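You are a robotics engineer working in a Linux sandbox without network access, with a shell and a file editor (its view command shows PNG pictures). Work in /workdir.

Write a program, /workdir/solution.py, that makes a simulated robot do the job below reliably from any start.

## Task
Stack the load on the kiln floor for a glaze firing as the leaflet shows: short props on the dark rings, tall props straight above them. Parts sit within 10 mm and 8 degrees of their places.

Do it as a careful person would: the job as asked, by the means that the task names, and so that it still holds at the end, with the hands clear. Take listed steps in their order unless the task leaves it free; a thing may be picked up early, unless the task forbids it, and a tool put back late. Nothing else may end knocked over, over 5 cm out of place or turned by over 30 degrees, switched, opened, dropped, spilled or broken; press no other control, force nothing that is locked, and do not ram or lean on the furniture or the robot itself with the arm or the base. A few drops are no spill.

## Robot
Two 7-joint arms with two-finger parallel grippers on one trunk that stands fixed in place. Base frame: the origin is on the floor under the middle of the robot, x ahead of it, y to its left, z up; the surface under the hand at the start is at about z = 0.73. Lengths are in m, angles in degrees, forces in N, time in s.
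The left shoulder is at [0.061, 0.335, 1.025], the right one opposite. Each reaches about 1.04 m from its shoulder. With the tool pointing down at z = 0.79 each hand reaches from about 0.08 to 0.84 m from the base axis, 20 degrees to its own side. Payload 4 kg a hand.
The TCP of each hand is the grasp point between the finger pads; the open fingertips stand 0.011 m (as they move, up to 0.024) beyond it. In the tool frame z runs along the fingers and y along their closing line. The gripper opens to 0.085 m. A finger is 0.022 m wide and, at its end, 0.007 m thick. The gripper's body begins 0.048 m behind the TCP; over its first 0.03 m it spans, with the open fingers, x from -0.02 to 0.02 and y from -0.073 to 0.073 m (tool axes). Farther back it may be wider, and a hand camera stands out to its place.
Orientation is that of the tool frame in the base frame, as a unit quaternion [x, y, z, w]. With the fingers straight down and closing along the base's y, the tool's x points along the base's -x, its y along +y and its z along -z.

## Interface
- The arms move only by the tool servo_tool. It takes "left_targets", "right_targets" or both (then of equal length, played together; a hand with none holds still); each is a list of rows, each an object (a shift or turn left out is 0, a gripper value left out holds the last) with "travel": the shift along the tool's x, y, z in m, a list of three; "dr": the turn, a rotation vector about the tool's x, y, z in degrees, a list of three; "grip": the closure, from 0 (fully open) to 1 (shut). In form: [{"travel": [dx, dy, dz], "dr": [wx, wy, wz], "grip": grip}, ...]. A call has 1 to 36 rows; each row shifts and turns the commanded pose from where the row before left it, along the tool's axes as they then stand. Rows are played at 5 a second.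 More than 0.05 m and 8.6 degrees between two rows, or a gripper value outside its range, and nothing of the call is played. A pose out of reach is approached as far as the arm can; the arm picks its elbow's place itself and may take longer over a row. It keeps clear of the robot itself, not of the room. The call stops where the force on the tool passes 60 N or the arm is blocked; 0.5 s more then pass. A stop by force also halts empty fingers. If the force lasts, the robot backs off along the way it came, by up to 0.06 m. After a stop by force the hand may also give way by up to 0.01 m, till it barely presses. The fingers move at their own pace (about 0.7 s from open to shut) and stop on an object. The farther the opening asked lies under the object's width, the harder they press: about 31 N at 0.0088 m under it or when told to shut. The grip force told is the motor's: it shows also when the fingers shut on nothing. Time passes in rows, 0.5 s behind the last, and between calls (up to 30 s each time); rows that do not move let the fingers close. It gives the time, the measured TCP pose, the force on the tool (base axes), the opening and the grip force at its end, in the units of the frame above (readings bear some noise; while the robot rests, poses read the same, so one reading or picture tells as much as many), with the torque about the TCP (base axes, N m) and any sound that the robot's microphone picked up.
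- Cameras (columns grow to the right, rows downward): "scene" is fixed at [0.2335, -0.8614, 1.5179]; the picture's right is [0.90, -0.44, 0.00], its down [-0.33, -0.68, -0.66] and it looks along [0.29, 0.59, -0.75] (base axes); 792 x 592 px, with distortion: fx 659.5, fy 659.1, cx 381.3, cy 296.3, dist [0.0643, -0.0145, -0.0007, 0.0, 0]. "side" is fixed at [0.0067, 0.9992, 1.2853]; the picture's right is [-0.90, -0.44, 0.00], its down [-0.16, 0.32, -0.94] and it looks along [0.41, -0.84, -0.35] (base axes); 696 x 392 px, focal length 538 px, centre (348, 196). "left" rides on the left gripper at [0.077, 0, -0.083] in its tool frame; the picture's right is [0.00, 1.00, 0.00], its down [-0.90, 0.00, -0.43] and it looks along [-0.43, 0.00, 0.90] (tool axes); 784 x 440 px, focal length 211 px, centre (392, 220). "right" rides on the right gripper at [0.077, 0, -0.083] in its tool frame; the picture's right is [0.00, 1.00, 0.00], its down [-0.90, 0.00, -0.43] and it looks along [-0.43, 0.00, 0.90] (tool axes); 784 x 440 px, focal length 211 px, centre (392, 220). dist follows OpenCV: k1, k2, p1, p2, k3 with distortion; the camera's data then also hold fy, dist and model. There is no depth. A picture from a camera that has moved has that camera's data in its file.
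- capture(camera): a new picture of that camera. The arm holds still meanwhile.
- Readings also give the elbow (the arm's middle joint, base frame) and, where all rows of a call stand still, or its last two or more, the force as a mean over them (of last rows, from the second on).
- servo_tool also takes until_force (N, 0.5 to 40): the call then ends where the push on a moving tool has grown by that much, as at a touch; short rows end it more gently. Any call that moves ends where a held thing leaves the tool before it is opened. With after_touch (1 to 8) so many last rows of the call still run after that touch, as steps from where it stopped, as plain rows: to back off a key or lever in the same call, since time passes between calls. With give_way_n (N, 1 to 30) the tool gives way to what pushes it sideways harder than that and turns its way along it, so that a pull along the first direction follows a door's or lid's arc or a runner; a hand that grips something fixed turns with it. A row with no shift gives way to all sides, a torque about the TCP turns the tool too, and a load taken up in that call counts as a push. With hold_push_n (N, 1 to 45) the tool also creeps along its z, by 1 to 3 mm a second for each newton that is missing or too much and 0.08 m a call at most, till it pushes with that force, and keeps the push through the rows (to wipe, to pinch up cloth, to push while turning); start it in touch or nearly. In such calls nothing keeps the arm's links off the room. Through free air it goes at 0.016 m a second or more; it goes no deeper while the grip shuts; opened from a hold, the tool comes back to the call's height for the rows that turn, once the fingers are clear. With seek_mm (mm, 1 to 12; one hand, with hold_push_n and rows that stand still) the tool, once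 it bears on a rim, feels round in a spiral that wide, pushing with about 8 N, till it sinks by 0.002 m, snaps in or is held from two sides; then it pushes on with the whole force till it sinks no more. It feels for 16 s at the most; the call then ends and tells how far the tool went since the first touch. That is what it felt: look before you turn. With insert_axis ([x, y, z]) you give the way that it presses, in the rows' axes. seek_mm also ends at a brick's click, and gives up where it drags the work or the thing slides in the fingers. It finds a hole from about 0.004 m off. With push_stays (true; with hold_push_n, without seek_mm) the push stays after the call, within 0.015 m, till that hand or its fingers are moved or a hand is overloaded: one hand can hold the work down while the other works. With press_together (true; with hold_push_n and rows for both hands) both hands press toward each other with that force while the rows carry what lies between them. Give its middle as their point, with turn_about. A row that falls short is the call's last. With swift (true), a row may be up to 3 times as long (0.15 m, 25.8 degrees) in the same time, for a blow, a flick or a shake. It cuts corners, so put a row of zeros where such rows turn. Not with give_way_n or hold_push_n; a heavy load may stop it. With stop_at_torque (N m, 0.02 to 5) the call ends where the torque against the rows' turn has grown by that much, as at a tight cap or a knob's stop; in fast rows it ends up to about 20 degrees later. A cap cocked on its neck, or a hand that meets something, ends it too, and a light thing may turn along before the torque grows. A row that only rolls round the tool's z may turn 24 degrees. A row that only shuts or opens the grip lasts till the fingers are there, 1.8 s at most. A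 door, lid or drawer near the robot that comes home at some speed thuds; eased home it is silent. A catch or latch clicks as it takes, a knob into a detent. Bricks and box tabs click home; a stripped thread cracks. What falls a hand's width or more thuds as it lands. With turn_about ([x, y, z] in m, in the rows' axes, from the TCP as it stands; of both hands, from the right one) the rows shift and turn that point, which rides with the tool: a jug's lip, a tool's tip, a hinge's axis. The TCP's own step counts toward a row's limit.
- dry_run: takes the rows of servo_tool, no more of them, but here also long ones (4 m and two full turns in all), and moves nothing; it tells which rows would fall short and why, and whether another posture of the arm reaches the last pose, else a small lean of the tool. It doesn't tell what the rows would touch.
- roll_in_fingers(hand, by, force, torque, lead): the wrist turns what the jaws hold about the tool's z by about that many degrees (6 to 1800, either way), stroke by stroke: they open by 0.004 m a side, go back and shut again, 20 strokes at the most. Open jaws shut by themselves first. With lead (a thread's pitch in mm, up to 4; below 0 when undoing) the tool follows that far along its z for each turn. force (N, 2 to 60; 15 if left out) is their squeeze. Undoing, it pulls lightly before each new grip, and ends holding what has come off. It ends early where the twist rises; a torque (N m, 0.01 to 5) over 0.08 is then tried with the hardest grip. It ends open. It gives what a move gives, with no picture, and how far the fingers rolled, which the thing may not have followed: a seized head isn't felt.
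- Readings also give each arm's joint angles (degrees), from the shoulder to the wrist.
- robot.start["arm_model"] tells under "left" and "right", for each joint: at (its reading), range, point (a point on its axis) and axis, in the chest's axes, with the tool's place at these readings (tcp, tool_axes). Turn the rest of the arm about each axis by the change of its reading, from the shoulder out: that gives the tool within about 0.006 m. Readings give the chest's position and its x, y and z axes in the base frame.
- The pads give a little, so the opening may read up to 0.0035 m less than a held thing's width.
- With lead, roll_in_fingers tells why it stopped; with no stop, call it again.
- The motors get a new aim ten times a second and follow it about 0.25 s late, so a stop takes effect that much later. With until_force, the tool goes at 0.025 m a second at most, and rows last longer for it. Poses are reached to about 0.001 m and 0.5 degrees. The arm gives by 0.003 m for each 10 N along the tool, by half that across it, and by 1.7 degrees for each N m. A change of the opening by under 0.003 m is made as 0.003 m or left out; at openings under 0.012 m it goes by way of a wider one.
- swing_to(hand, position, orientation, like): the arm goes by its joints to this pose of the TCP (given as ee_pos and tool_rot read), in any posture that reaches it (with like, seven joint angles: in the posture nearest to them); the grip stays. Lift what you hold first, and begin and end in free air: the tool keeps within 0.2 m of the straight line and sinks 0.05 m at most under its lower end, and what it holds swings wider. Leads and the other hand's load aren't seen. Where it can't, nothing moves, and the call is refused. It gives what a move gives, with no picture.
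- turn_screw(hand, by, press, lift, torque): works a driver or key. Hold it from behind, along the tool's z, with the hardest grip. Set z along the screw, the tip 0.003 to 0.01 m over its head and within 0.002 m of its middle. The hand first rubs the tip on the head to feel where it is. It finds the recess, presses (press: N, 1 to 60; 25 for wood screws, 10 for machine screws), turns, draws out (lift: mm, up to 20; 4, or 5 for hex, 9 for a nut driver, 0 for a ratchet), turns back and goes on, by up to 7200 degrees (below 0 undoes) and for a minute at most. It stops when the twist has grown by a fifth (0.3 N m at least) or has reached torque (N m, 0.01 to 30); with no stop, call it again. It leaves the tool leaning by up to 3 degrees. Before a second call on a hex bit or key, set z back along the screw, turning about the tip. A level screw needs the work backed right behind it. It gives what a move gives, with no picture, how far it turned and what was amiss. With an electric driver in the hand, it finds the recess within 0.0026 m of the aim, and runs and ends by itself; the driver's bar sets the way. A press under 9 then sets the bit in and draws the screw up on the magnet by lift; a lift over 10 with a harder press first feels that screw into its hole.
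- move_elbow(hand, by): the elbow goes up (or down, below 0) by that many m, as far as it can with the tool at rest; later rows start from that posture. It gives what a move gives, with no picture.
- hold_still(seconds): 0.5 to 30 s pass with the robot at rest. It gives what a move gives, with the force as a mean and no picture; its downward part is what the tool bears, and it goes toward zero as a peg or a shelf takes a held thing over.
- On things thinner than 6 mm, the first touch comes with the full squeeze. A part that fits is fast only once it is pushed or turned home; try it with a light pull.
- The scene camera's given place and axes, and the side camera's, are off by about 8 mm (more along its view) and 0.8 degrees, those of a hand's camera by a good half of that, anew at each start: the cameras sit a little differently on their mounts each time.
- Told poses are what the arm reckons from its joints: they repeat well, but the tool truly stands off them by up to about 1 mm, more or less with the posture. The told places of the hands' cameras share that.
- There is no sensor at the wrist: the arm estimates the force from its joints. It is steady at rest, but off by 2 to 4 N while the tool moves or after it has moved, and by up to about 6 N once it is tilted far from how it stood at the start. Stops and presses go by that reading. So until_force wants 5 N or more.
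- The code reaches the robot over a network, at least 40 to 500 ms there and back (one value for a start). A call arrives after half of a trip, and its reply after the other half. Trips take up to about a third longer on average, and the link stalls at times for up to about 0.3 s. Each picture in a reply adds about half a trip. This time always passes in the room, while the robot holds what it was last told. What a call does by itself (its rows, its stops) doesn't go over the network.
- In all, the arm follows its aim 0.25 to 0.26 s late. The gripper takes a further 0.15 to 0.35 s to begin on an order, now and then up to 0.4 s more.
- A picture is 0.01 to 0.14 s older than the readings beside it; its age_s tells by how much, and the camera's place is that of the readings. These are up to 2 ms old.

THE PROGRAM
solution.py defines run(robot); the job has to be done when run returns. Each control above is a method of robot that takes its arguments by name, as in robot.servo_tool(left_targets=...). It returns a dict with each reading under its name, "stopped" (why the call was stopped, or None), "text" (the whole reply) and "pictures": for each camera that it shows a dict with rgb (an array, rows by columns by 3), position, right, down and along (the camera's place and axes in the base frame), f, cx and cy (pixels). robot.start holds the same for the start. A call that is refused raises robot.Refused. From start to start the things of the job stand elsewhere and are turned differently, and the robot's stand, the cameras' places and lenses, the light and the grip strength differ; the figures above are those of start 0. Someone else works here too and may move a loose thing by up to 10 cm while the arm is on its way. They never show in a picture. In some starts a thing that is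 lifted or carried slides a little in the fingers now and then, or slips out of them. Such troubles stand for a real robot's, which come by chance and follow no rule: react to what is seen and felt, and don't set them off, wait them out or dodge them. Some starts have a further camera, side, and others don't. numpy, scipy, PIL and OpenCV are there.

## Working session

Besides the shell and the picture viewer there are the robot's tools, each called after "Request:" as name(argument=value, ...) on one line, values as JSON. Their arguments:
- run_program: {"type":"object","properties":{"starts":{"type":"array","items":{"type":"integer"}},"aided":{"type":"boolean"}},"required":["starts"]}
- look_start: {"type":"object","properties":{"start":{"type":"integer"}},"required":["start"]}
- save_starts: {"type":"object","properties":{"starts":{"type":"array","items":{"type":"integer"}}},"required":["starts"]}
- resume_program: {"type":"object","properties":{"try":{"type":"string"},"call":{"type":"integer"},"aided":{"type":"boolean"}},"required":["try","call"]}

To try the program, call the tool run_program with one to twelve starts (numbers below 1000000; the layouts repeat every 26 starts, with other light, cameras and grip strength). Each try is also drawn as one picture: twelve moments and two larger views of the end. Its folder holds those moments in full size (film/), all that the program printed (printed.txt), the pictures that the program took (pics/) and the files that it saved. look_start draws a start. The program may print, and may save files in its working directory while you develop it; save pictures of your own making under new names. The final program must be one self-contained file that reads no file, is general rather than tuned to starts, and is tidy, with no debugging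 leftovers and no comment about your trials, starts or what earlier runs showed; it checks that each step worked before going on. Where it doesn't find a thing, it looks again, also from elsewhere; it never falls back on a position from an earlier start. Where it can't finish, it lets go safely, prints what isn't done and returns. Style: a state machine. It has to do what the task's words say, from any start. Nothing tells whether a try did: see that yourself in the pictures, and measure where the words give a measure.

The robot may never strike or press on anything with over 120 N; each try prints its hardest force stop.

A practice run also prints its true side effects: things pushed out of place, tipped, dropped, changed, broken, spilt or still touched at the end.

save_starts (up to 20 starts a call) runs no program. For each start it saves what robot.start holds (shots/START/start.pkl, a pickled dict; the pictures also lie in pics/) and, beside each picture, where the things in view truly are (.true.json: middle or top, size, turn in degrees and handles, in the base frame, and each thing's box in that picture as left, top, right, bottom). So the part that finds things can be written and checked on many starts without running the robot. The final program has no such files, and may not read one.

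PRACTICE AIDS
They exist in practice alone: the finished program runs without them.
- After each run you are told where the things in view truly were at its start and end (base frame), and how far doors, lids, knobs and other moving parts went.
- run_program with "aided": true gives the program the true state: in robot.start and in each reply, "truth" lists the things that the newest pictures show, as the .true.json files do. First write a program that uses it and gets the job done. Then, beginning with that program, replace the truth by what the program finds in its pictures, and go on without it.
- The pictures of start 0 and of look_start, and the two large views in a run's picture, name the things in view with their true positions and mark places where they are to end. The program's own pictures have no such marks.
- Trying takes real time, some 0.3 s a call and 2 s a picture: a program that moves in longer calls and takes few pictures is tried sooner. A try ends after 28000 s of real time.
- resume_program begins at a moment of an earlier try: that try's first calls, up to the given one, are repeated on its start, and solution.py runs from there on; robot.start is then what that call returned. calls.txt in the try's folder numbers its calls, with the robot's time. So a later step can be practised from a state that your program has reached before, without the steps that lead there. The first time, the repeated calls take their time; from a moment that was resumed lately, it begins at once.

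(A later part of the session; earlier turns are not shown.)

View /workdir/runs/018_start55/film.png

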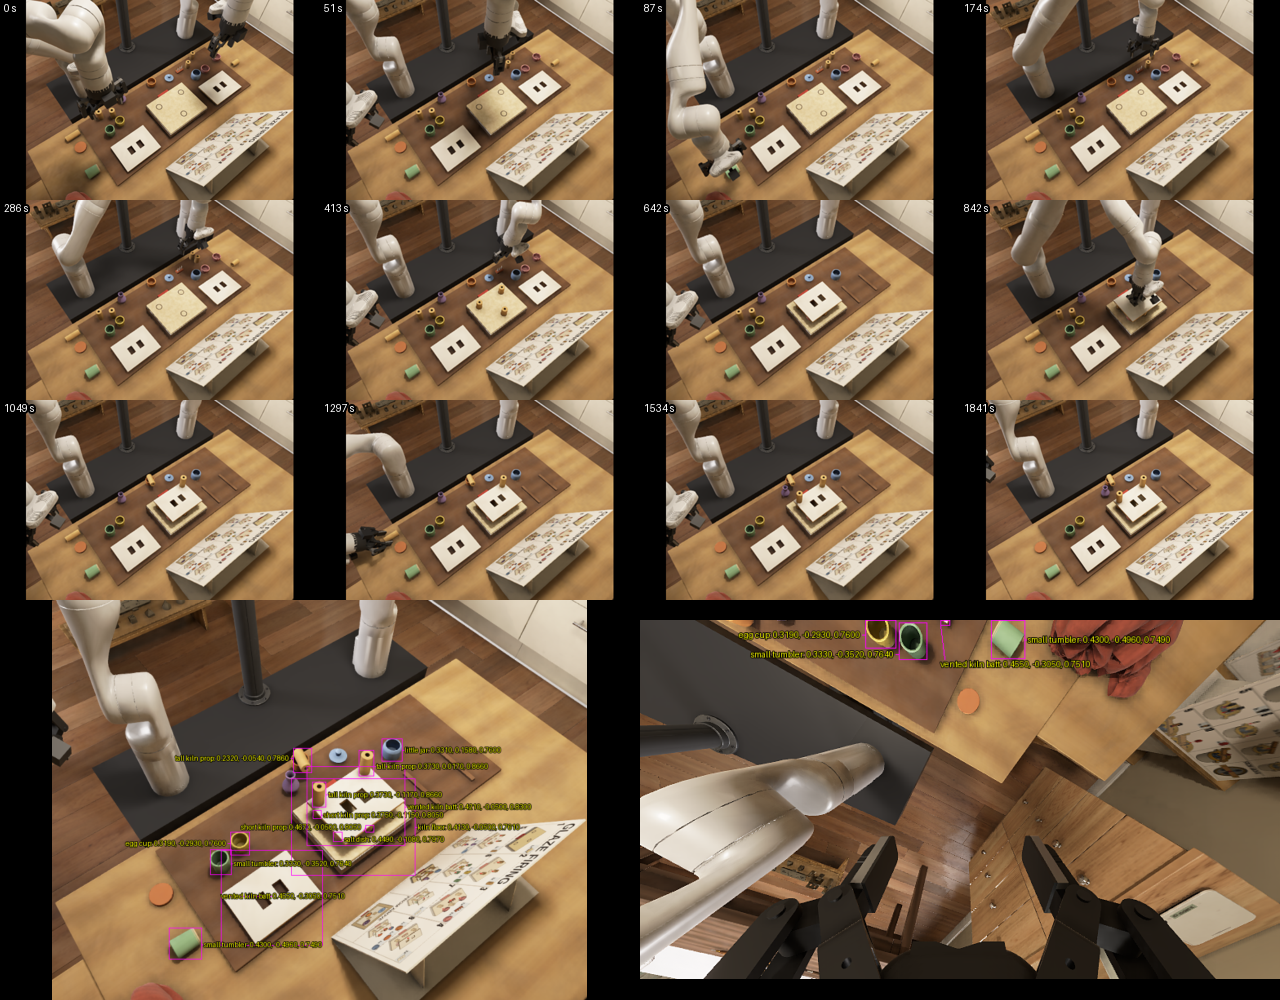

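```bash
cd /workdir && ls && wc -l src/* dev/* && cat build.sh && cat src/10_geom.py src/20_shapes.py
```

```text
__pycache__
build.sh
dev
pics
runs
shots
solution.py
src
start0
view
   139 src/10_geom.py
   216 src/20_shapes.py
   262 src/30_vision.py
   232 src/35_scene.py
   146 src/40_arm.py
   213 src/50_planner.py
   540 src/60_job.py
    11 dev/a1.py
    13 dev/a2.py
    15 dev/a3.py
    16 dev/a4.py
    43 dev/b1.py
    25 dev/c0.py
    19 dev/c1.py
     9 dev/c2.py
     9 dev/c3.py
    33 dev/c4.py
     0 dev/cal_008_start1.pkl
     2 dev/cal_008_start3.pkl
     0 dev/cal_012_start11.pkl
     0 dev/cal_012_start13.pkl
     2 dev/cal_012_start15.pkl
     0 dev/cal_012_start16.pkl
     1 dev/cal_012_start2.pkl
     1 dev/cal_012_start20.pkl
     0 dev/cal_012_start4.pkl
     0 dev/cal_012_start6.pkl
     0 dev/cal_012_start8.pkl
     1 dev/cal_012_start9.pkl
    41 dev/collect.py
    13 dev/cone.py
   105 dev/dbg.py
     6 dev/ed.py
    49 dev/fuse.py
    13 dev/fuse2.py
    26 dev/g1.py
     9 dev/grid.py
    66 dev/h.py
    26 dev/ik0.py
    36 dev/k1.py
    21 dev/leaf.py
     3 dev/lg.sh
    24 dev/lib0.py
    30 dev/lib1.py
    13 dev/m1.py
    11 dev/mont.py
    26 dev/p1.py
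    18 dev/p2.py
    10 dev/p3.py
    43 dev/prof.py
    15 dev/rect.py
    58 dev/sc_008_start1.pkl
     5 dev/sc_008_start3.pkl
   100 dev/sc_012_start11.pkl
    13 dev/sc_012_start13.pkl
    98 dev/sc_012_start15.pkl
    39 dev/sc_012_start16.pkl
    90 dev/sc_012_start2.pkl
    39 dev/sc_012_start20.pkl
    76 dev/sc_012_start4.pkl
    10 dev/sc_012_start6.pkl
    55 dev/sc_012_start8.pkl
   104 dev/sc_012_start9.pkl
    10 dev/show.py
    15 dev/t1.py
    11 dev/t10.py
    18 dev/t2.py
    20 dev/t3.py
    20 dev/t4.py
    21 dev/t5.py
    22 dev/t6.py
    18 dev/t7.py
     9 dev/t8.py
    36 dev/t9.py
    11 dev/tr.py
    40 dev/v0.py
     1 dev/x0.npy
     1 dev/x3.npy
     1 dev/x_007_start0.npy
     1 dev/x_008_start1.npy
     2 dev/x_008_start3.npy
     7 dev/z.py
  3503 total
#!/bin/sh
cd /workdir; cat src/[1-6]*.py > solution.py
[ "$1" = dbg ] && cat dev/dbg.py >> solution.py
python3 -m py_compile solution.py && wc -l solution.py
"""Stacks a kiln load for a glaze firing, as the leaflet shows.

The hand cameras are calibrated on the kiln floor, and every part is found by fitting its outline
to pictures from several sides. A state machine then takes the leaflet's steps in their order.
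Lengths are in metres and angles in degrees, but for the tables of sizes, which are in millimetres.
"""
import contextlib
import functools
import itertools
from collections import Counter
from dataclasses import dataclass
from enum import Enum, auto

import cv2
import numpy as np
from scipy.spatial import cKDTree
from scipy.spatial.transform import Rotation

MM = 1e-3
UP = np.array([0.0, 0.0, 1.0])
FLAT = np.array([1.0, 1.0, 0.0])
HAND_DOWN = np.diag([-1.0, 1.0, -1.0])
CAMERA_IN_TOOL = np.array([0.0769, 0.0, -0.083])
FULL_GAP = 0.085
AROUND = np.arange(0.0, 360, 15)


# ---------------------------------------------------------------------------------------------
# Geometry
# ---------------------------------------------------------------------------------------------

def dot(a, b):
    return np.einsum("...i,...i->...", a, b)


def length(v):
    return np.sqrt(dot(v, v))


def unit(v):
    return v / np.maximum(length(v), 1e-12)[..., None]


def turn(vector):
    """Rotation matrix of a rotation vector in degrees."""
    return Rotation.from_rotvec(vector, degrees=True).as_matrix()


def turn_vector(R):
    return Rotation.from_matrix(R).as_rotvec(degrees=True)


def spin(yaw):
    return turn(np.multiply.outer(yaw, UP))


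def angle(a, b):
    return np.degrees(np.arctan2(length(np.cross(a, b)), dot(a, b)))


def angle_about(a, b, axis):
    return np.degrees(np.arctan2(dot(np.cross(a, b), axis), dot(a, b)))


def tipping(a, b):
    """Rotation vector of the least turn that takes direction a to b."""
    return unit(np.cross(a, b)) * angle(a, b)[..., None]


def heading(v):
    return np.degrees(np.arctan2(v[..., 1], v[..., 0]))


def wrap(a, period=360.0):
    return (a + period / 2) % period - period / 2


def stairs(start, end):
    """Even steps of 35 mm at the most, to an end."""
    return np.linspace(start, end, int(abs(end - start) / 0.035) + 2)[1:]


def tool_axes(yaw, lean=(0.0, 0.0, 0.0)):
    """The tool pointing down, turned about the vertical, then leant by a rotation vector."""
    return turn(lean) @ spin(yaw) @ HAND_DOWN


class Pose:
    """A rigid pose, or an array of them."""

    def __init__(self, p, R=np.eye(3)):
        p, R = np.asarray(p, float), np.asarray(R, float)
        count = np.broadcast_shapes(p.shape[:-1], R.shape[:-2])
        self.p, self.R = np.broadcast_to(p, count + (3,)), np.broadcast_to(R, count + (3, 3))

    def __matmul__(self, other):
        return Pose(self.p + dot(self.R, other.p[..., None, :]), self.R @ other.R)

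    def __getitem__(self, index):
        return Pose(self.p[index], self.R[index])

    def __len__(self):
        return len(self.p)

    def __bool__(self):
        return True

    @staticmethod
    def join(poses):
        return Pose(np.concatenate([q.p.reshape(-1, 3) for q in poses]),
                    np.concatenate([q.R.reshape(-1, 3, 3) for q in poses]))

    @property
    def axis(self):
        return self.R[..., 2]

    def inverse(self):
        back = np.swapaxes(self.R, -1, -2)
        return Pose(-dot(back, self.p[..., None, :]), back)

    def outer(self, points):
        """Own coordinates to base coordinates."""
        return points @ np.swapaxes(self.R, -1, -2) + self.p[..., None, :]

    def inner(self, points):
        return (points - self.p[..., None, :]) @ self.R

    def shifted(self, by):
        return Pose(self.p + by, self.R)

    def raised(self, by):
        return self.shifted(np.multiply.outer(by, UP))

    def spun(self, yaw):
        return self @ Pose(np.zeros(3), spin(yaw))

    def twist_to(self, other):
        """The angle between two orientations."""
        return np.degrees(np.arccos(np.clip(((self.R * other.R).sum((-1, -2)) - 1) / 2, -1, 1)))


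# ---------------------------------------------------------------------------------------------
# Shapes. Each has its origin in the middle of its foot and its z upward.
# ---------------------------------------------------------------------------------------------

def marks(points, tangents, first, second, crease):
    """Points on an edge, with its direction, the normals of its two faces, and how well it shows
    where both faces are in view. A crease of 1 is a mark on the first face, and is seen only with it."""
    return np.concatenate(np.broadcast_arrays(points * MM, tangents, first, second, [crease] * 3), -1).reshape(-1, 5, 3)


def circle(radius, middle, first, second, crease, count=None):
    """A level circle; its faces' normals are given as (outward, upward)."""
    count = count or max(10, round(1.2 * radius))
    out = spin(np.arange(count) * 360 / count)[..., 0]
    return marks(out * radius + middle, np.cross(UP, out), out * first[0] + UP * first[1],
                 out * second[0] + UP * second[1], crease)


def rim(corners, top, sides, crease, spacing):
    """The edges round a flat face; sides gives the normals of the faces that meet it."""
    found = []
    for a, b, side in zip(corners, np.roll(corners, -1, 0), sides):
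        count = max(2, round(length(b - a) / spacing))
        found.append(marks(a + np.outer((np.arange(count) + 0.5) / count, b - a), unit(b - a), top, side, crease))
    return np.concatenate(found)


def rectangle(middle, wide, deep, spacing, crease=1.0, facing=1, outward=1):
    corners = middle + np.array([[-1, -1, 0], [1, -1, 0], [1, 1, 0], [-1, 1, 0]]) * [wide / 2, deep / 2, 0]
    return rim(corners, UP * facing, spin([-90, 0, 90, 180])[..., 0] * outward, crease, spacing)


def cone(middle, radius, top_radius, height):
    """The edges of a blunt three-sided cone, with a corner toward -y."""
    out = spin([-90, 30, 150])[..., 0]
    foot, runs = middle + radius * out, UP * height - (radius - top_radius) * out
    faces = unit(np.cross(np.roll(foot, -1, 0) - foot, runs))
    along = np.array([[0.1], [0.3], [0.55], [0.85]])
    edges = [marks(foot[i] + along * runs[i], unit(runs[i]), faces[i - 1], faces[i], 0.0) for i in range(3)]
    return np.concatenate(edges + [rim(foot, UP, faces, 0.9, radius / 1.6)])


@dataclass
class Pinch:
    """How a part is held: at a height on its axis, with the fingertips a depth beyond that, and
    across a width in each of some directions (none for a round part)."""
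    height: float
    depth: float
    widths: tuple
    directions: tuple = ()


class Shape:
    """What all shapes have. A colour is a hue in degrees, its tolerance, and a range of saturation;
    the shape has it up to some height."""
    period = 0
    reversible = False

    def __init__(self, name, colour, edges, hull, pinch):
        self.name, self.colour, self.edges, self.hull, self.pinch = name, colour, edges, hull * MM, pinch
        self.height = self.coloured = self.hull[:, 2].max()
        self.middle = UP * self.height / 2
        self.radius = length(self.hull - self.middle).max()

    def outline(self, eye):
        """Points, tangents and weights of the edges that show from an eye, in own coordinates."""
        points, tangents, first, second, crease = np.swapaxes(self.edges, 0, 1)
        sight = unit(eye - points)
        one, other = np.clip(dot(sight, first) / 0.3, 0, 1), np.clip(dot(sight, second) / 0.3, 0, 1)
        weights = np.where(crease[:, 0] == 1, one, ((one > 0) ^ (other > 0)) + np.minimum(one, other) * crease[:, 0])
        weights = weights * np.sqrt(1 - np.minimum(dot(sight, tangents) ** 2, 1))
        return np.broadcast_to(points, one.shape + (3,)), np.broadcast_to(tangents, one.shape + (3,)), weights


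class Turned(Shape):
    """A round part, from its outer profile as (radius, height) and the radius of its mouth."""
    CELL, SPAN = 0.25, 100

    def __init__(self, name, colour, profile, mouth, pinch, reversible=False):
        profile = np.array(profile, float)
        closed = np.vstack([[0, 0], profile, [0, profile[-1, 1]]])
        runs = np.diff(closed, axis=0)
        normals = unit(runs[:, ::-1] * [1, -1])
        edges, walls = [], []
        for (r, z), below, above in zip(profile, normals, normals[1:]):
            bend = np.degrees(np.arctan2(below[0] * above[1] - below[1] * above[0], dot(below, above)))
            if bend > 0:
                edges.append(circle(r, UP * z, below, above, 0.5 * (bend > 60)))
        if mouth:
            edges.append(circle(mouth, UP * profile[-1, 1], (0, 1), (-1, 0), 1.0))
        if mouth and reversible:
            edges.append(circle(mouth, UP * 0, (0, -1), (-1, 0), 1.0))
        for start, run, normal in zip(closed, runs, normals):
            count = round(abs(run[1]) / 5.3)
            walls += [np.r_[(start + run * (i + 0.5) / count) * MM, normal] for i in range(count)]
        hull = np.concatenate([circle(r, UP * z, (0, 1), (0, 1), 0.0, 16)[:, 0] for r, z in profile]) / MM
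        super().__init__(name, colour, np.concatenate(edges), hull, pinch)
        self.walls, self.reversible = np.repeat(walls, 2, 0), reversible
        section = np.zeros(np.int32(np.array([2, 1]) * self.SPAN / self.CELL), np.uint8)
        cv2.fillPoly(section, [np.int32((closed + [0, self.SPAN]) / self.CELL)], 1)
        outside, inside = (cv2.distanceTransform(m, cv2.DIST_L2, cv2.DIST_MASK_PRECISE) for m in (1 - section, section))
        self.table = (outside - inside) * self.CELL * MM

    def outline(self, eye):
        r, z, outward, upward = self.walls.T
        cosine = (r - upward * (eye[..., 2] - z) / outward) / np.maximum(length(eye[..., :2]), 1e-9)
        a = np.arctan2(eye[..., 1], eye[..., 0]) + np.arccos(np.clip(cosine, -1, 1)) * (-1) ** np.arange(len(r))
        out = np.stack([np.cos(a), np.sin(a), 0 * a], -1)
        limbs = (out * r[:, None] + np.outer(z, UP), np.outer(outward, UP) - out * upward[:, None],
                 (np.abs(cosine) < 0.95) * np.sqrt(np.maximum(1 - cosine ** 2, 0)))
        return [np.concatenate(pair, a.ndim - 1) for pair in zip(super().outline(eye), limbs)]

    def distance(self, points):
        """Signed distance from the surface."""
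        at = np.stack([points[..., 2] / MM + self.SPAN, length(points[..., :2]) / MM], -1) / self.CELL
        cell = np.clip(at, 0, np.array(self.table.shape) - 1).astype(int)
        return self.table[cell[..., 0], cell[..., 1]] + np.maximum(length(at - cell) - 2, 0) * self.CELL * MM


class Blocks(Shape):
    """A part made of boxes, less some holes, each as (middle, size). It looks the same after a
    turn by its period."""

    def __init__(self, name, colour, boxes, edges, period, holes=(), pinch=None, hull_steps=3):
        steps = np.linspace(-0.5, 0.5, hull_steps)
        signs = np.array(list(itertools.product(steps, steps, (-0.5, 0.5))))
        hull = np.concatenate([middle + signs * size for middle, size in boxes])
        super().__init__(name, colour, np.concatenate(edges), hull, pinch)
        self.boxes, self.holes, self.period = np.array(boxes) * MM, np.array(holes) * MM, period

    def distance(self, points):
        def box(middle, size):
            beyond = np.abs(points - middle) - size / 2
            return length(np.maximum(beyond, 0)) + np.minimum(beyond.max(-1), 0)
        return np.max([np.min([box(*b) for b in self.boxes], 0)] + [-box(*h) for h in self.holes], 0)


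PROP_SPOTS = ((-66, -47), (66, -47), (0, 47))
FRONT_SPOT, LEFT_SPOT, RIGHT_SPOT = (0, -42), (-58, 28), (58, 28)
RINGS = np.concatenate([circle(13, (*spot, 45), (0, 1), (0, 1), 1.0, 20) for spot in PROP_SPOTS])

TABLE = Blocks("table", None, [((0, 0, -20), (4000, 4000, 40))], [rectangle(UP * 0, 4000, 4000, 4000)], 90)
BOARD = Blocks("board", None, [((0, 0, 4.5), (328, 800, 9))], [rectangle(UP * 9, 328, 800, 25)], 180)
LEAFLET = Blocks("leaflet", None, [((0, 0, 6), (300, 420, 12))], [rectangle(UP * 12, 300, 420, 15)], 180)
FLOOR = Blocks("kiln floor", (44, 14, 0.1, 0.55), [((0, 0, 22.5), (220, 180, 45)), ((0, -97, 24), (60, 14, 24))],
               [rectangle(UP * 45, 215, 175, 14), RINGS], 360)
BATT = Blocks("batt", (40, 180, 0.0, 0.4), [((0, 0, 4.5), (170, 130, 9))],
              [rectangle(UP * 9, 170, 130, 12)] + [rectangle((u, 0, 9), 24, 34, 9, outward=-1) for u in (-23, 23)], 180,
              holes=[((u, 0, 4.5), (24, 34, 90)) for u in (-23, 23)], pinch=Pinch(4.5, 10, (22, 22), (0, 180)), hull_steps=11)
BATTENS = Blocks("battens", None, [((u, 0, 4), (12, 119, 8)) for u in (-59.5, 59.5)],
                 [rectangle((u, 0, 8), 12, 119, 12) for u in (-59.5, 59.5)], 180)
CONE_PACK = Blocks("cone pack", (17, 4.5, 0.58, 0.85), [((0, 0, 6), (43, 19, 12))] + [((u, 0, 23.5), (1, 1, 23)) for u in (-13, 0, 13)],
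                   [rectangle(UP * 11, 42.8, 19.4, 5, 0.3), rectangle(UP * 1.5, 42.8, 19.4, 5, 0.3, facing=-1)]
                   + [cone((u, 0, 12.3), 4.6, 1.6, 22.7) for u in (-13.1, 0, 13.1)],
                   360, pinch=Pinch(8, 5, (44, 44), (0, 180)))
CONE_PACK.coloured = 0.012
TAN = (33, 5, 0.47, 0.78)
BLUE = (215, 25, 0.09, 0.7)
SHORT_PROP = Turned("short prop", TAN, [(12.8, 0), (12.9, 42)], 4.4, Pinch(28, 14, (26,)), reversible=True)
TALL_PROP = Turned("tall prop", TAN, [(12.8, 0), (12.9, 62)], 4.4, Pinch(44, 14, (26,)), reversible=True)
DISH = Turned("salt dish", (8, 7, 0.33, 0.68), [(16, 0), (20.5, 7), (22, 25.8)], 18.1, Pinch(20, 10, (44,)))
EGG_CUP = Turned("egg cup", (42, 6, 0.6, 0.92), [(16.2, 0), (16, 4.3), (11.5, 10.3), (19.8, 23.4), (20.1, 41.8)], 16, Pinch(35, 10, (40,)))
TUMBLER = Turned("tumbler", (92, 28, 0.2, 0.6), [(16.2, 0), (17.9, 3.6), (20.1, 49.8)], 16, Pinch(40, 14, (39,)))
CUP = Turned("cup", (25, 5, 0.66, 0.95), [(15, 0), (20.8, 8.7), (22.1, 34)], 18, Pinch(28, 14, (44,)))
DISC = Turned("disc", (22, 5, 0.6, 0.82), [(24, 0), (24.7, 9.9)], 0, Pinch(7, 4.6, (50,)), reversible=True)
JAR = Turned("jar", BLUE, [(19.2, 0), (23.8, 7.8), (24, 33.2), (20.3, 41.8)], 17.2, Pinch(28, 14, (48,)))
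LID = Turned("lid", BLUE, [(13.6, 0), (16, 7), (23, 7), (23.2, 9.5), (7.5, 13.8), (7.6, 27.3)], 0, Pinch(23, 6, (15,)))
VASE = Turned("vase", (315, 32, 0.15, 0.5), [(15, 0), (20.4, 18), (20.4, 23), (11, 47), (12.2, 64)], 8.6, Pinch(58, 11, (24,)))


@dataclass(eq=False)
class Thing:
    shape: Shape
    pose: Pose

    @property
    def middle(self):
        return self.pose.p + self.pose.R @ self.shape.middle

    @property
    def top(self):
        return self.pose.outer(self.shape.hull)[:, 2].max()

    @property
    def tilt(self):
        return angle(self.pose.axis, UP)

    def distance(self, points):
        return self.shape.distance(self.pose.inner(points))

    def reversed(self):
        """Its pose with the other end for its foot."""
        return self.pose @ Pose(2 * self.shape.middle, turn([180, 0, 0]))


def fingertip(gap):
    """How far beyond the TCP the fingertips stand at an opening."""
    return np.sqrt(0.0575 ** 2 - (gap / 2 - 0.0055) ** 2) - 0.033


def hand_parts(gap):
    """The hand at an opening, as groups of spheres (x, y, z, radius) in the tool frame."""
    def bar(xs, a, b, count):
        return np.array([(x, *q) for x in xs for q in np.linspace(a, b, count)]) * MM
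    y, z = gap / MM / 2, fingertip(gap) / MM
    wide, narrow = (-9, -3, 3, 9), (-7, 7)
    finger = [np.vstack([bar(wide, (y + 2, z - 2, 2), (y + 2, z - 36, 2), 7), bar(wide, (y + 5, z - 2, 2), (y + 5, z - 6, 2), 2),
                         bar(wide, (y + 11, z - 10, 2), (y + 11, z - 36, 2), 5)]),
              np.vstack([bar(narrow, (y + 9, z - 44, 8), (y + 25, z - 51, 8), 3), bar(narrow, (y + 32, z - 58, 9), (63, -90, 9), 5)]),
              bar((-12, 0, 12), (y + 8, z - 50, 8), (13, -80, 8), 5)]
    body = [bar((-10, 10), (-20, -65, 17), (20, -65, 17), 3), bar((0,), (-18, -92, 34), (18, -92, 34), 2),
            bar((0,), (0, -125, 50), (0, -320, 56), 7), bar((-42,), (-8, -98, 20), (8, -98, 20), 2),
            bar((58, 83), (0, -99, 26), (0, -99, 26), 1), bar((62,), (-28, -155, 32), (28, -155, 32), 3)]
    return finger + [part * [1, -1, 1, 1] for part in finger] + body
```

```bash
cd /workdir && cat src/30_vision.py
```

```text
# ---------------------------------------------------------------------------------------------
# Seeing
# ---------------------------------------------------------------------------------------------

def lookup(image, columns, rows, method=cv2.INTER_LINEAR):
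    """The image at pixels that come as two tables; zero outside it."""
    (top, bottom), (left, right) = (np.clip([at.min() - 2, at.max() + 4], [0, 1], [size - 1, size]).astype(int)
                                    for at, size in zip((rows, columns), image.shape))
    return cv2.remap(np.float32(image[top:bottom, left:right]), columns - np.float32(left), rows - np.float32(top), method)


def sample(image, pixels, method=cv2.INTER_LINEAR):
    """The image at any array of pixels."""
    flat = np.float32(pixels.reshape(-1, 2))
    columns, rows = (np.resize(at, (len(at) // 256 + 1, 256)) for at in flat.T)
    found = lookup(image, columns, rows, method).reshape((-1,) + image.shape[2:])
    return found[:len(flat)].reshape(pixels.shape[:-1] + image.shape[2:])


def doubled(v):
    """Cosine and sine of twice a direction's angle, so that opposite directions are the same."""
    x, y = v[..., 0], v[..., 1]
    return np.stack([x * x - y * y, 2 * x * y], -1) / np.maximum(x * x + y * y, 1e-18)[..., None]


def colour_match(hsv, colour):
    """From 0 to 1."""
    hsv, (hue, tolerance, least, most) = np.float32(hsv), colour
    off = np.abs(wrap(hsv[..., 0] - hue)) / tolerance
    return np.clip(np.minimum(2.5 - 1.5 * off, 1 + np.minimum(hsv[..., 1] - least, most - hsv[..., 1]) / 0.06), 0, 1)


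class View:
    """A picture from a hand's camera, with its edges and colours worked out. The tensor holds the
    edges' doubled direction and their power, in units of the faintest edge that counts."""

    def __init__(self, arm, picture):
        self.arm, self.tool, self.gap = arm, arm.pose, arm.gap
        axes = np.transpose([picture["right"], picture["down"], picture["along"]])
        self.told = Pose(picture["position"], Rotation.from_matrix(axes).as_matrix())
        self.f, self.centre = picture["f"], np.array([picture["cx"], picture["cy"]]) - 0.5
        image = cv2.GaussianBlur(picture["rgb"].astype(np.float32), (0, 0), 0.8)
        grey, hsv = image.mean(-1), cv2.cvtColor(cv2.GaussianBlur(image, (0, 0), 1.0), cv2.COLOR_RGB2HSV)[..., :2]
        light = cv2.GaussianBlur(grey, (0, 0), 3)[..., None] + 30
        gx, gy = (cv2.Sobel(image, -1, *order, scale=1 / 8) / light for order in ((1, 0), (0, 1)))
        power = dot(gx, gx) + dot(gy, gy)
        self.faint = max(0.012, 2 * float(np.sqrt(np.median(power))))
        tensor = np.dstack([dot(gx, gx) - dot(gy, gy), 2 * dot(gx, gy)])
        field = cv2.GaussianBlur(tensor / (power[..., None] + (1.5 * self.faint) ** 2), (0, 0), 1.0)
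        busy = cv2.blur(length(field), (51, 51)) - length(cv2.blur(field, (51, 51)))
        self.grey, self.hsv, self.busy, self.tensor = map(np.float16, (grey, hsv, busy, tensor / self.faint ** 2))
        self.mount()
        self.open = self.past_fingers()
        self.field = np.float16(np.dstack([field * self.open[..., None], self.open]))

    def mount(self):
        """Takes over the arm's calibration."""
        self.camera = self.told.shifted(self.arm.offset) @ Pose(self.arm.mount[:3], turn(self.arm.mount[3:]))

    def past_fingers(self):
        """A mask of the pixels that the fingers leave open."""
        mask = np.ones(self.grey.shape, np.uint8)
        round_about = spin(np.arange(0, 360, 45))[:, :2, 0]
        for spheres in hand_parts(self.gap)[:7]:
            pixels, depth = self.project(self.tool.outer(spheres[:, :3]))
            ring = pixels[:, None] + round_about * (self.f * spheres[:, 3] / depth + 2)[:, None, None]
            cv2.fillConvexPoly(mask, cv2.convexHull(np.int32(ring.reshape(-1, 2))), 0)
        mask[[0, 1, -2, -1]] = mask[:, [0, 1, -2, -1]] = 0
        return mask

    def project(self, points):
        local = self.camera.inner(points.reshape(-1, 3)).reshape(points.shape)
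        depth = np.maximum(local[..., 2], 0.005)
        return local[..., :2] / depth[..., None] * self.f + self.centre, depth

    def slant(self, point):
        return angle(point - self.camera.p, self.camera.axis)

    def sees(self, points):
        return sample(self.open, self.project(points)[0], cv2.INTER_NEAREST) > 0

    def across(self, points, tangents, steps):
        """Pixels at these steps across each edge, and how fast a shift of its point moves it that way."""
        pixels, depth = self.project(points)
        side = unit(np.cross(points - self.camera.p, tangents))
        normal = (side @ self.camera.R)[:, :2]
        gain = side * (self.f / depth / np.maximum(length(normal), 0.1))[:, None]
        return pixels[:, None] + steps[:, None] * unit(normal)[:, None], normal, gain

    def edges(self, points, tangents, width, dark_lines=False):
        """For each point: its gain, the pixels to the likeliest edge within a width, and how sure that is."""
        steps = np.arange(-width - 1, width + 1.1, 0.5)
        pixels, normal, gain = self.across(points, tangents, steps)
        if dark_lines:
            apart = 2 * unit(normal)[:, None]
            a, b, c = (sample(self.grey, pixels + k * apart, cv2.INTER_CUBIC) for k in (-1, 0, 1))
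            response = np.maximum((a + c) / 2 - b, 0) / (b + 30) / 2 / self.faint
        else:
            response = np.sqrt(np.maximum(dot(sample(self.tensor, pixels, cv2.INTER_CUBIC), doubled(normal)[:, None]), 0))
        before, here, after = response[:, :-2], response[:, 1:-1], response[:, 2:]
        sure = (here >= before) * (here > after) * here ** 2 / (here ** 2 + 1)
        best = np.arange(len(here)), np.argmax(sure * here ** 0.3 * np.exp(-0.5 * (steps[1:-1] / width) ** 2), 1)
        bend = np.maximum(2 * here - before - after, 1e-9)[best]
        return gain, steps[1:-1][best[1]] + 0.25 * np.clip((after - before)[best] / bend, -1, 1), sure[best]

    def unhidden(self, points, things):
        """Whether the camera sees these points past the fingers and these things."""
        seen, ray = self.sees(points), unit(self.camera.p - points)
        middle, sight = points.mean(0), unit(ray.mean(0))
        reach = length(points - middle).max()
        near = [t for t in things if length(np.cross(t.middle - middle, sight)) < t.shape.radius + reach]
        far = np.full(len(points), 0.002)
        for step in np.linspace(0.0015, 0.008, 12) if near else ():
            free = np.min([t.distance(points + ray * far[:, None]) for t in near], 0)
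            seen &= (free > -0.0006) | (far > length(self.camera.p - points))
            far += np.maximum(free, step)
        return seen

    def outline(self, thing, others):
        """The points, tangents and weights of a thing's edges that are in sight, and their share of all."""
        points, tangents, weights = thing.shape.outline(thing.pose.inner(self.camera.p[None]))
        points, tangents, weights = points[weights > 0], tangents[weights > 0], weights[weights > 0]
        seen = self.unhidden(thing.pose.outer(points), [thing] + others) if len(points) else weights > 0
        return points[seen], tangents[seen], weights[seen], weights[seen].sum() / max(weights.sum(), 1)

    def vents(self):
        """Pairs of rays to the middles of two oblong gaps in one plain, pale face."""
        plain = (length(np.float32(self.tensor)) < 4) & (colour_match(self.hsv, BATT.colour) > 0.5)
        contours, tree = cv2.findContours(np.uint8(plain), cv2.RETR_CCOMP, cv2.CHAIN_APPROX_SIMPLE)
        gaps = []
        for index, contour in enumerate(contours):
            middle, sides, _ = cv2.minAreaRect(contour)
            if tree[0, index, 3] >= 0 and cv2.contourArea(contour) > max(120, 0.7 * np.prod(sides)):
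                gaps.append((tree[0, index, 3], np.r_[middle - self.centre, self.f], np.sqrt(np.prod(sides))))
        return [unit(np.array([a, b])) @ self.camera.R.T for (face, a, one), (same, b, other) in itertools.combinations(gaps, 2)
                if face == same and 0.9 * max(one, other) < length(b - a) < 2 * min(one, other)]

    def evidence(self, shape, poses, shifts):
        """For each pose and small shift of it: how much of the outline lies on edges, and how much is in view."""
        points, tangents, weights = shape.outline(poses.inner(self.camera.p[None]))
        keep = np.arange(len(poses))[:, None], np.argsort(-weights, 1)[:, :(weights > 0).sum(1).max()]
        local = self.camera.inverse() @ poses
        points, tangents = local.outer(points[keep]), tangents[keep] @ np.swapaxes(local.R, -1, -2)
        wanted = np.float32(np.dstack([doubled(np.cross(points, tangents)), points[..., 0] * 0]) * weights[keep][..., None])
        x, y, z = (np.float32(points[:, None, :, i]) + np.float32(shifts @ self.camera.R[:, i, None]) for i in range(3))
        zoom = np.float32(self.f) / np.maximum(z, 0.005)
        columns, rows = ((a * zoom + np.float32(c)).reshape(-1, a.shape[-1]) for a, c in zip((x, y), self.centre))
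        found = lookup(self.field, columns, rows).reshape(x.shape + (3,))
        return np.einsum("pski,pki->ps", found, wanted, optimize=True), np.einsum("psk,pk->ps", found[..., 2], weights[keep])


@dataclass
class Sighting:
    """A thing as fitted to pictures: how well edges and colour bear it out, how many whole
    outlines' worth of it was in sight, and how many edge points that makes."""
    thing: Thing
    edges: float = 0.0
    colour: float = 0.0
    shown: float = 0.0
    points: float = 0.0

    @property
    def quality(self):
        return self.edges * min(1.0, 0.3 + self.colour)


def motions(shift, tilt, axes=np.eye(3)):
    """How far a fit may move a thing: rows of a shift in mm and a turn in degrees, on these axes."""
    return np.kron(np.eye(2), axes.T) * np.r_[np.multiply(shift, MM), tilt][:, None]


FREE = motions((15, 15, 8), (20, 20, 20))
SLIDING = motions((15, 15, 0), (0, 0, 15))


def fit(thing, views, others, loose=FREE, widths=(5, 3, 2, 1.5)):
    """Moves a thing, as far as it is loose, till its outline lies on the edges in the views."""
    shape, middle, moved, now = thing.shape, thing.middle, np.zeros(len(loose)), thing
    if not shape.period:
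        loose = np.c_[loose[:, :3], loose[:, 3:] - np.outer(loose[:, 3:] @ thing.pose.axis, thing.pose.axis)]
    for index, width in enumerate(widths):
        if index % 2 == 0:
            outlines = [(view, *view.outline(now, others)) for view in views]
            outlines = [o for o in outlines if o[4] > 0.15]
        if not outlines:
            return Sighting(thing)
        slopes, offs, trust = [], [], []
        for view, points, tangents, weights, _ in outlines:
            points = now.pose.outer(points)
            gain, off, sure = view.edges(points, tangents @ now.pose.R.T, width)
            slopes.append(np.c_[gain, np.radians(np.cross(points - now.middle, gain))] @ loose.T)
            offs.append(off)
            trust.append(sure * weights)
        slopes, offs, trust = map(np.concatenate, (slopes, offs, trust))
        step = np.zeros(len(loose))
        for scale in np.linspace(width, max(width / 3, 0.6), 4):
            weighted = slopes.T * (trust / (1 + ((offs - slopes @ step) / scale) ** 2)) / max(1.0, width / 2) ** 2
            step = np.linalg.solve(weighted @ slopes + np.eye(len(loose)), weighted @ offs - moved)
        moved += step
        shift, twist = np.split(moved @ loose, 2)
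        R = turn(twist) @ thing.pose.R
        now = Thing(shape, Pose(middle + shift - R @ shape.middle, R))
    total = sum(o[3].sum() for o in outlines)
    edges = dot(trust, np.exp(-0.5 * (offs - slopes @ step) ** 2)) / (total + 3)
    colour = 1.0
    if shape.colour:
        matches = []
        for view, points, *_ in outlines:
            inside = 0.8 * points[points[:, 2] <= shape.coloured] + 0.1 * shape.coloured * UP
            matches.extend(colour_match(sample(view.hsv, view.project(now.pose.outer(inside))[0], cv2.INTER_NEAREST), shape.colour))
        colour = sum(matches) / max(len(matches), 1)
    return Sighting(now, edges, colour, sum(o[4] for o in outlines), total)


def evidence(shape, poses, shifts, views):
    """How well the outline lies on the edges in these views, for each pose (rows) and shift (columns)."""
    scores = []
    for some in np.array_split(shifts, len(shifts) * len(poses) // 4000 + 1):
        found, shown = np.sum([view.evidence(shape, poses, some) for view in views], 0)
        scores.append(found / (shown + 10))
    return np.hstack(scores)


def grid(middle, reach, step):
    """Level points round a middle, as far as a reach in x and y."""
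    x, y = np.meshgrid(*(np.arange(-far, far + step / 2, step) for far in reach))
    return middle + np.c_[x.ravel(), y.ravel(), 0 * x.ravel()]


def best_fit(shape, places, turns, views, others, loose=FREE):
    """Searches all of these places and turns for a single thing."""
    scores = evidence(shape, Pose(places.mean(0), turns), places - places.mean(0), views)
    best = np.unravel_index(np.argsort(-scores.ravel())[:8], scores.shape)
    return max((fit(Thing(shape, Pose(places[j], turns[i])), views, others, loose, (8, 5, 3, 2, 1.5)) for i, j in zip(*best)),
               key=lambda sighting: sighting.quality)


def calibrate(floor, views):
    """Finds the floor and a camera's place on its mount together. Returns the misfit in pixels."""
    arm, prior = views[0].arm, np.array([0.05, 0.05, 0.05, 20] + [0.008] * 3 + [0.8] * 3) ** -2.0
    for width in (20, 14, 10, 7, 6, 4, 3, 2, 2):
        edges = RINGS if width < 7 else FLOOR.edges
        points, tangents = floor.pose.outer(edges[:, 0]), edges[:, 1] @ floor.pose.R.T
        slopes, offs, trust = [], [], []
        for view in views:
            gain, off, sure = view.edges(points, tangents, width, dark_lines=width < 7)
            slopes.append(np.c_[gain, np.radians(np.cross(points - floor.pose.p, gain))[:, 2],
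                                -gain @ view.told.R, -np.radians(np.cross(points - view.camera.p, gain)) @ view.told.R])
            offs.append(off)
            trust.append(sure * view.sees(points))
        slopes, offs, trust = map(np.concatenate, (slopes, offs, trust))
        step = np.zeros(len(prior))
        for scale in np.linspace(width, max(width / 4, 0.4), 5):
            weighted = slopes.T * (trust / (1 + ((offs - slopes @ step) / scale) ** 2)) / width ** 2
            step = np.linalg.solve(weighted @ slopes + np.diag(prior), weighted @ offs - prior * np.r_[np.zeros(4), arm.mount])
        floor.pose = Pose(floor.pose.p + step[:3], spin(step[3]) @ floor.pose.R)
        arm.mount = arm.mount + step[4:]
        for view in views:
            view.mount()
    return np.median(np.abs(offs)[trust > 0]) if trust.any() else np.inf
```

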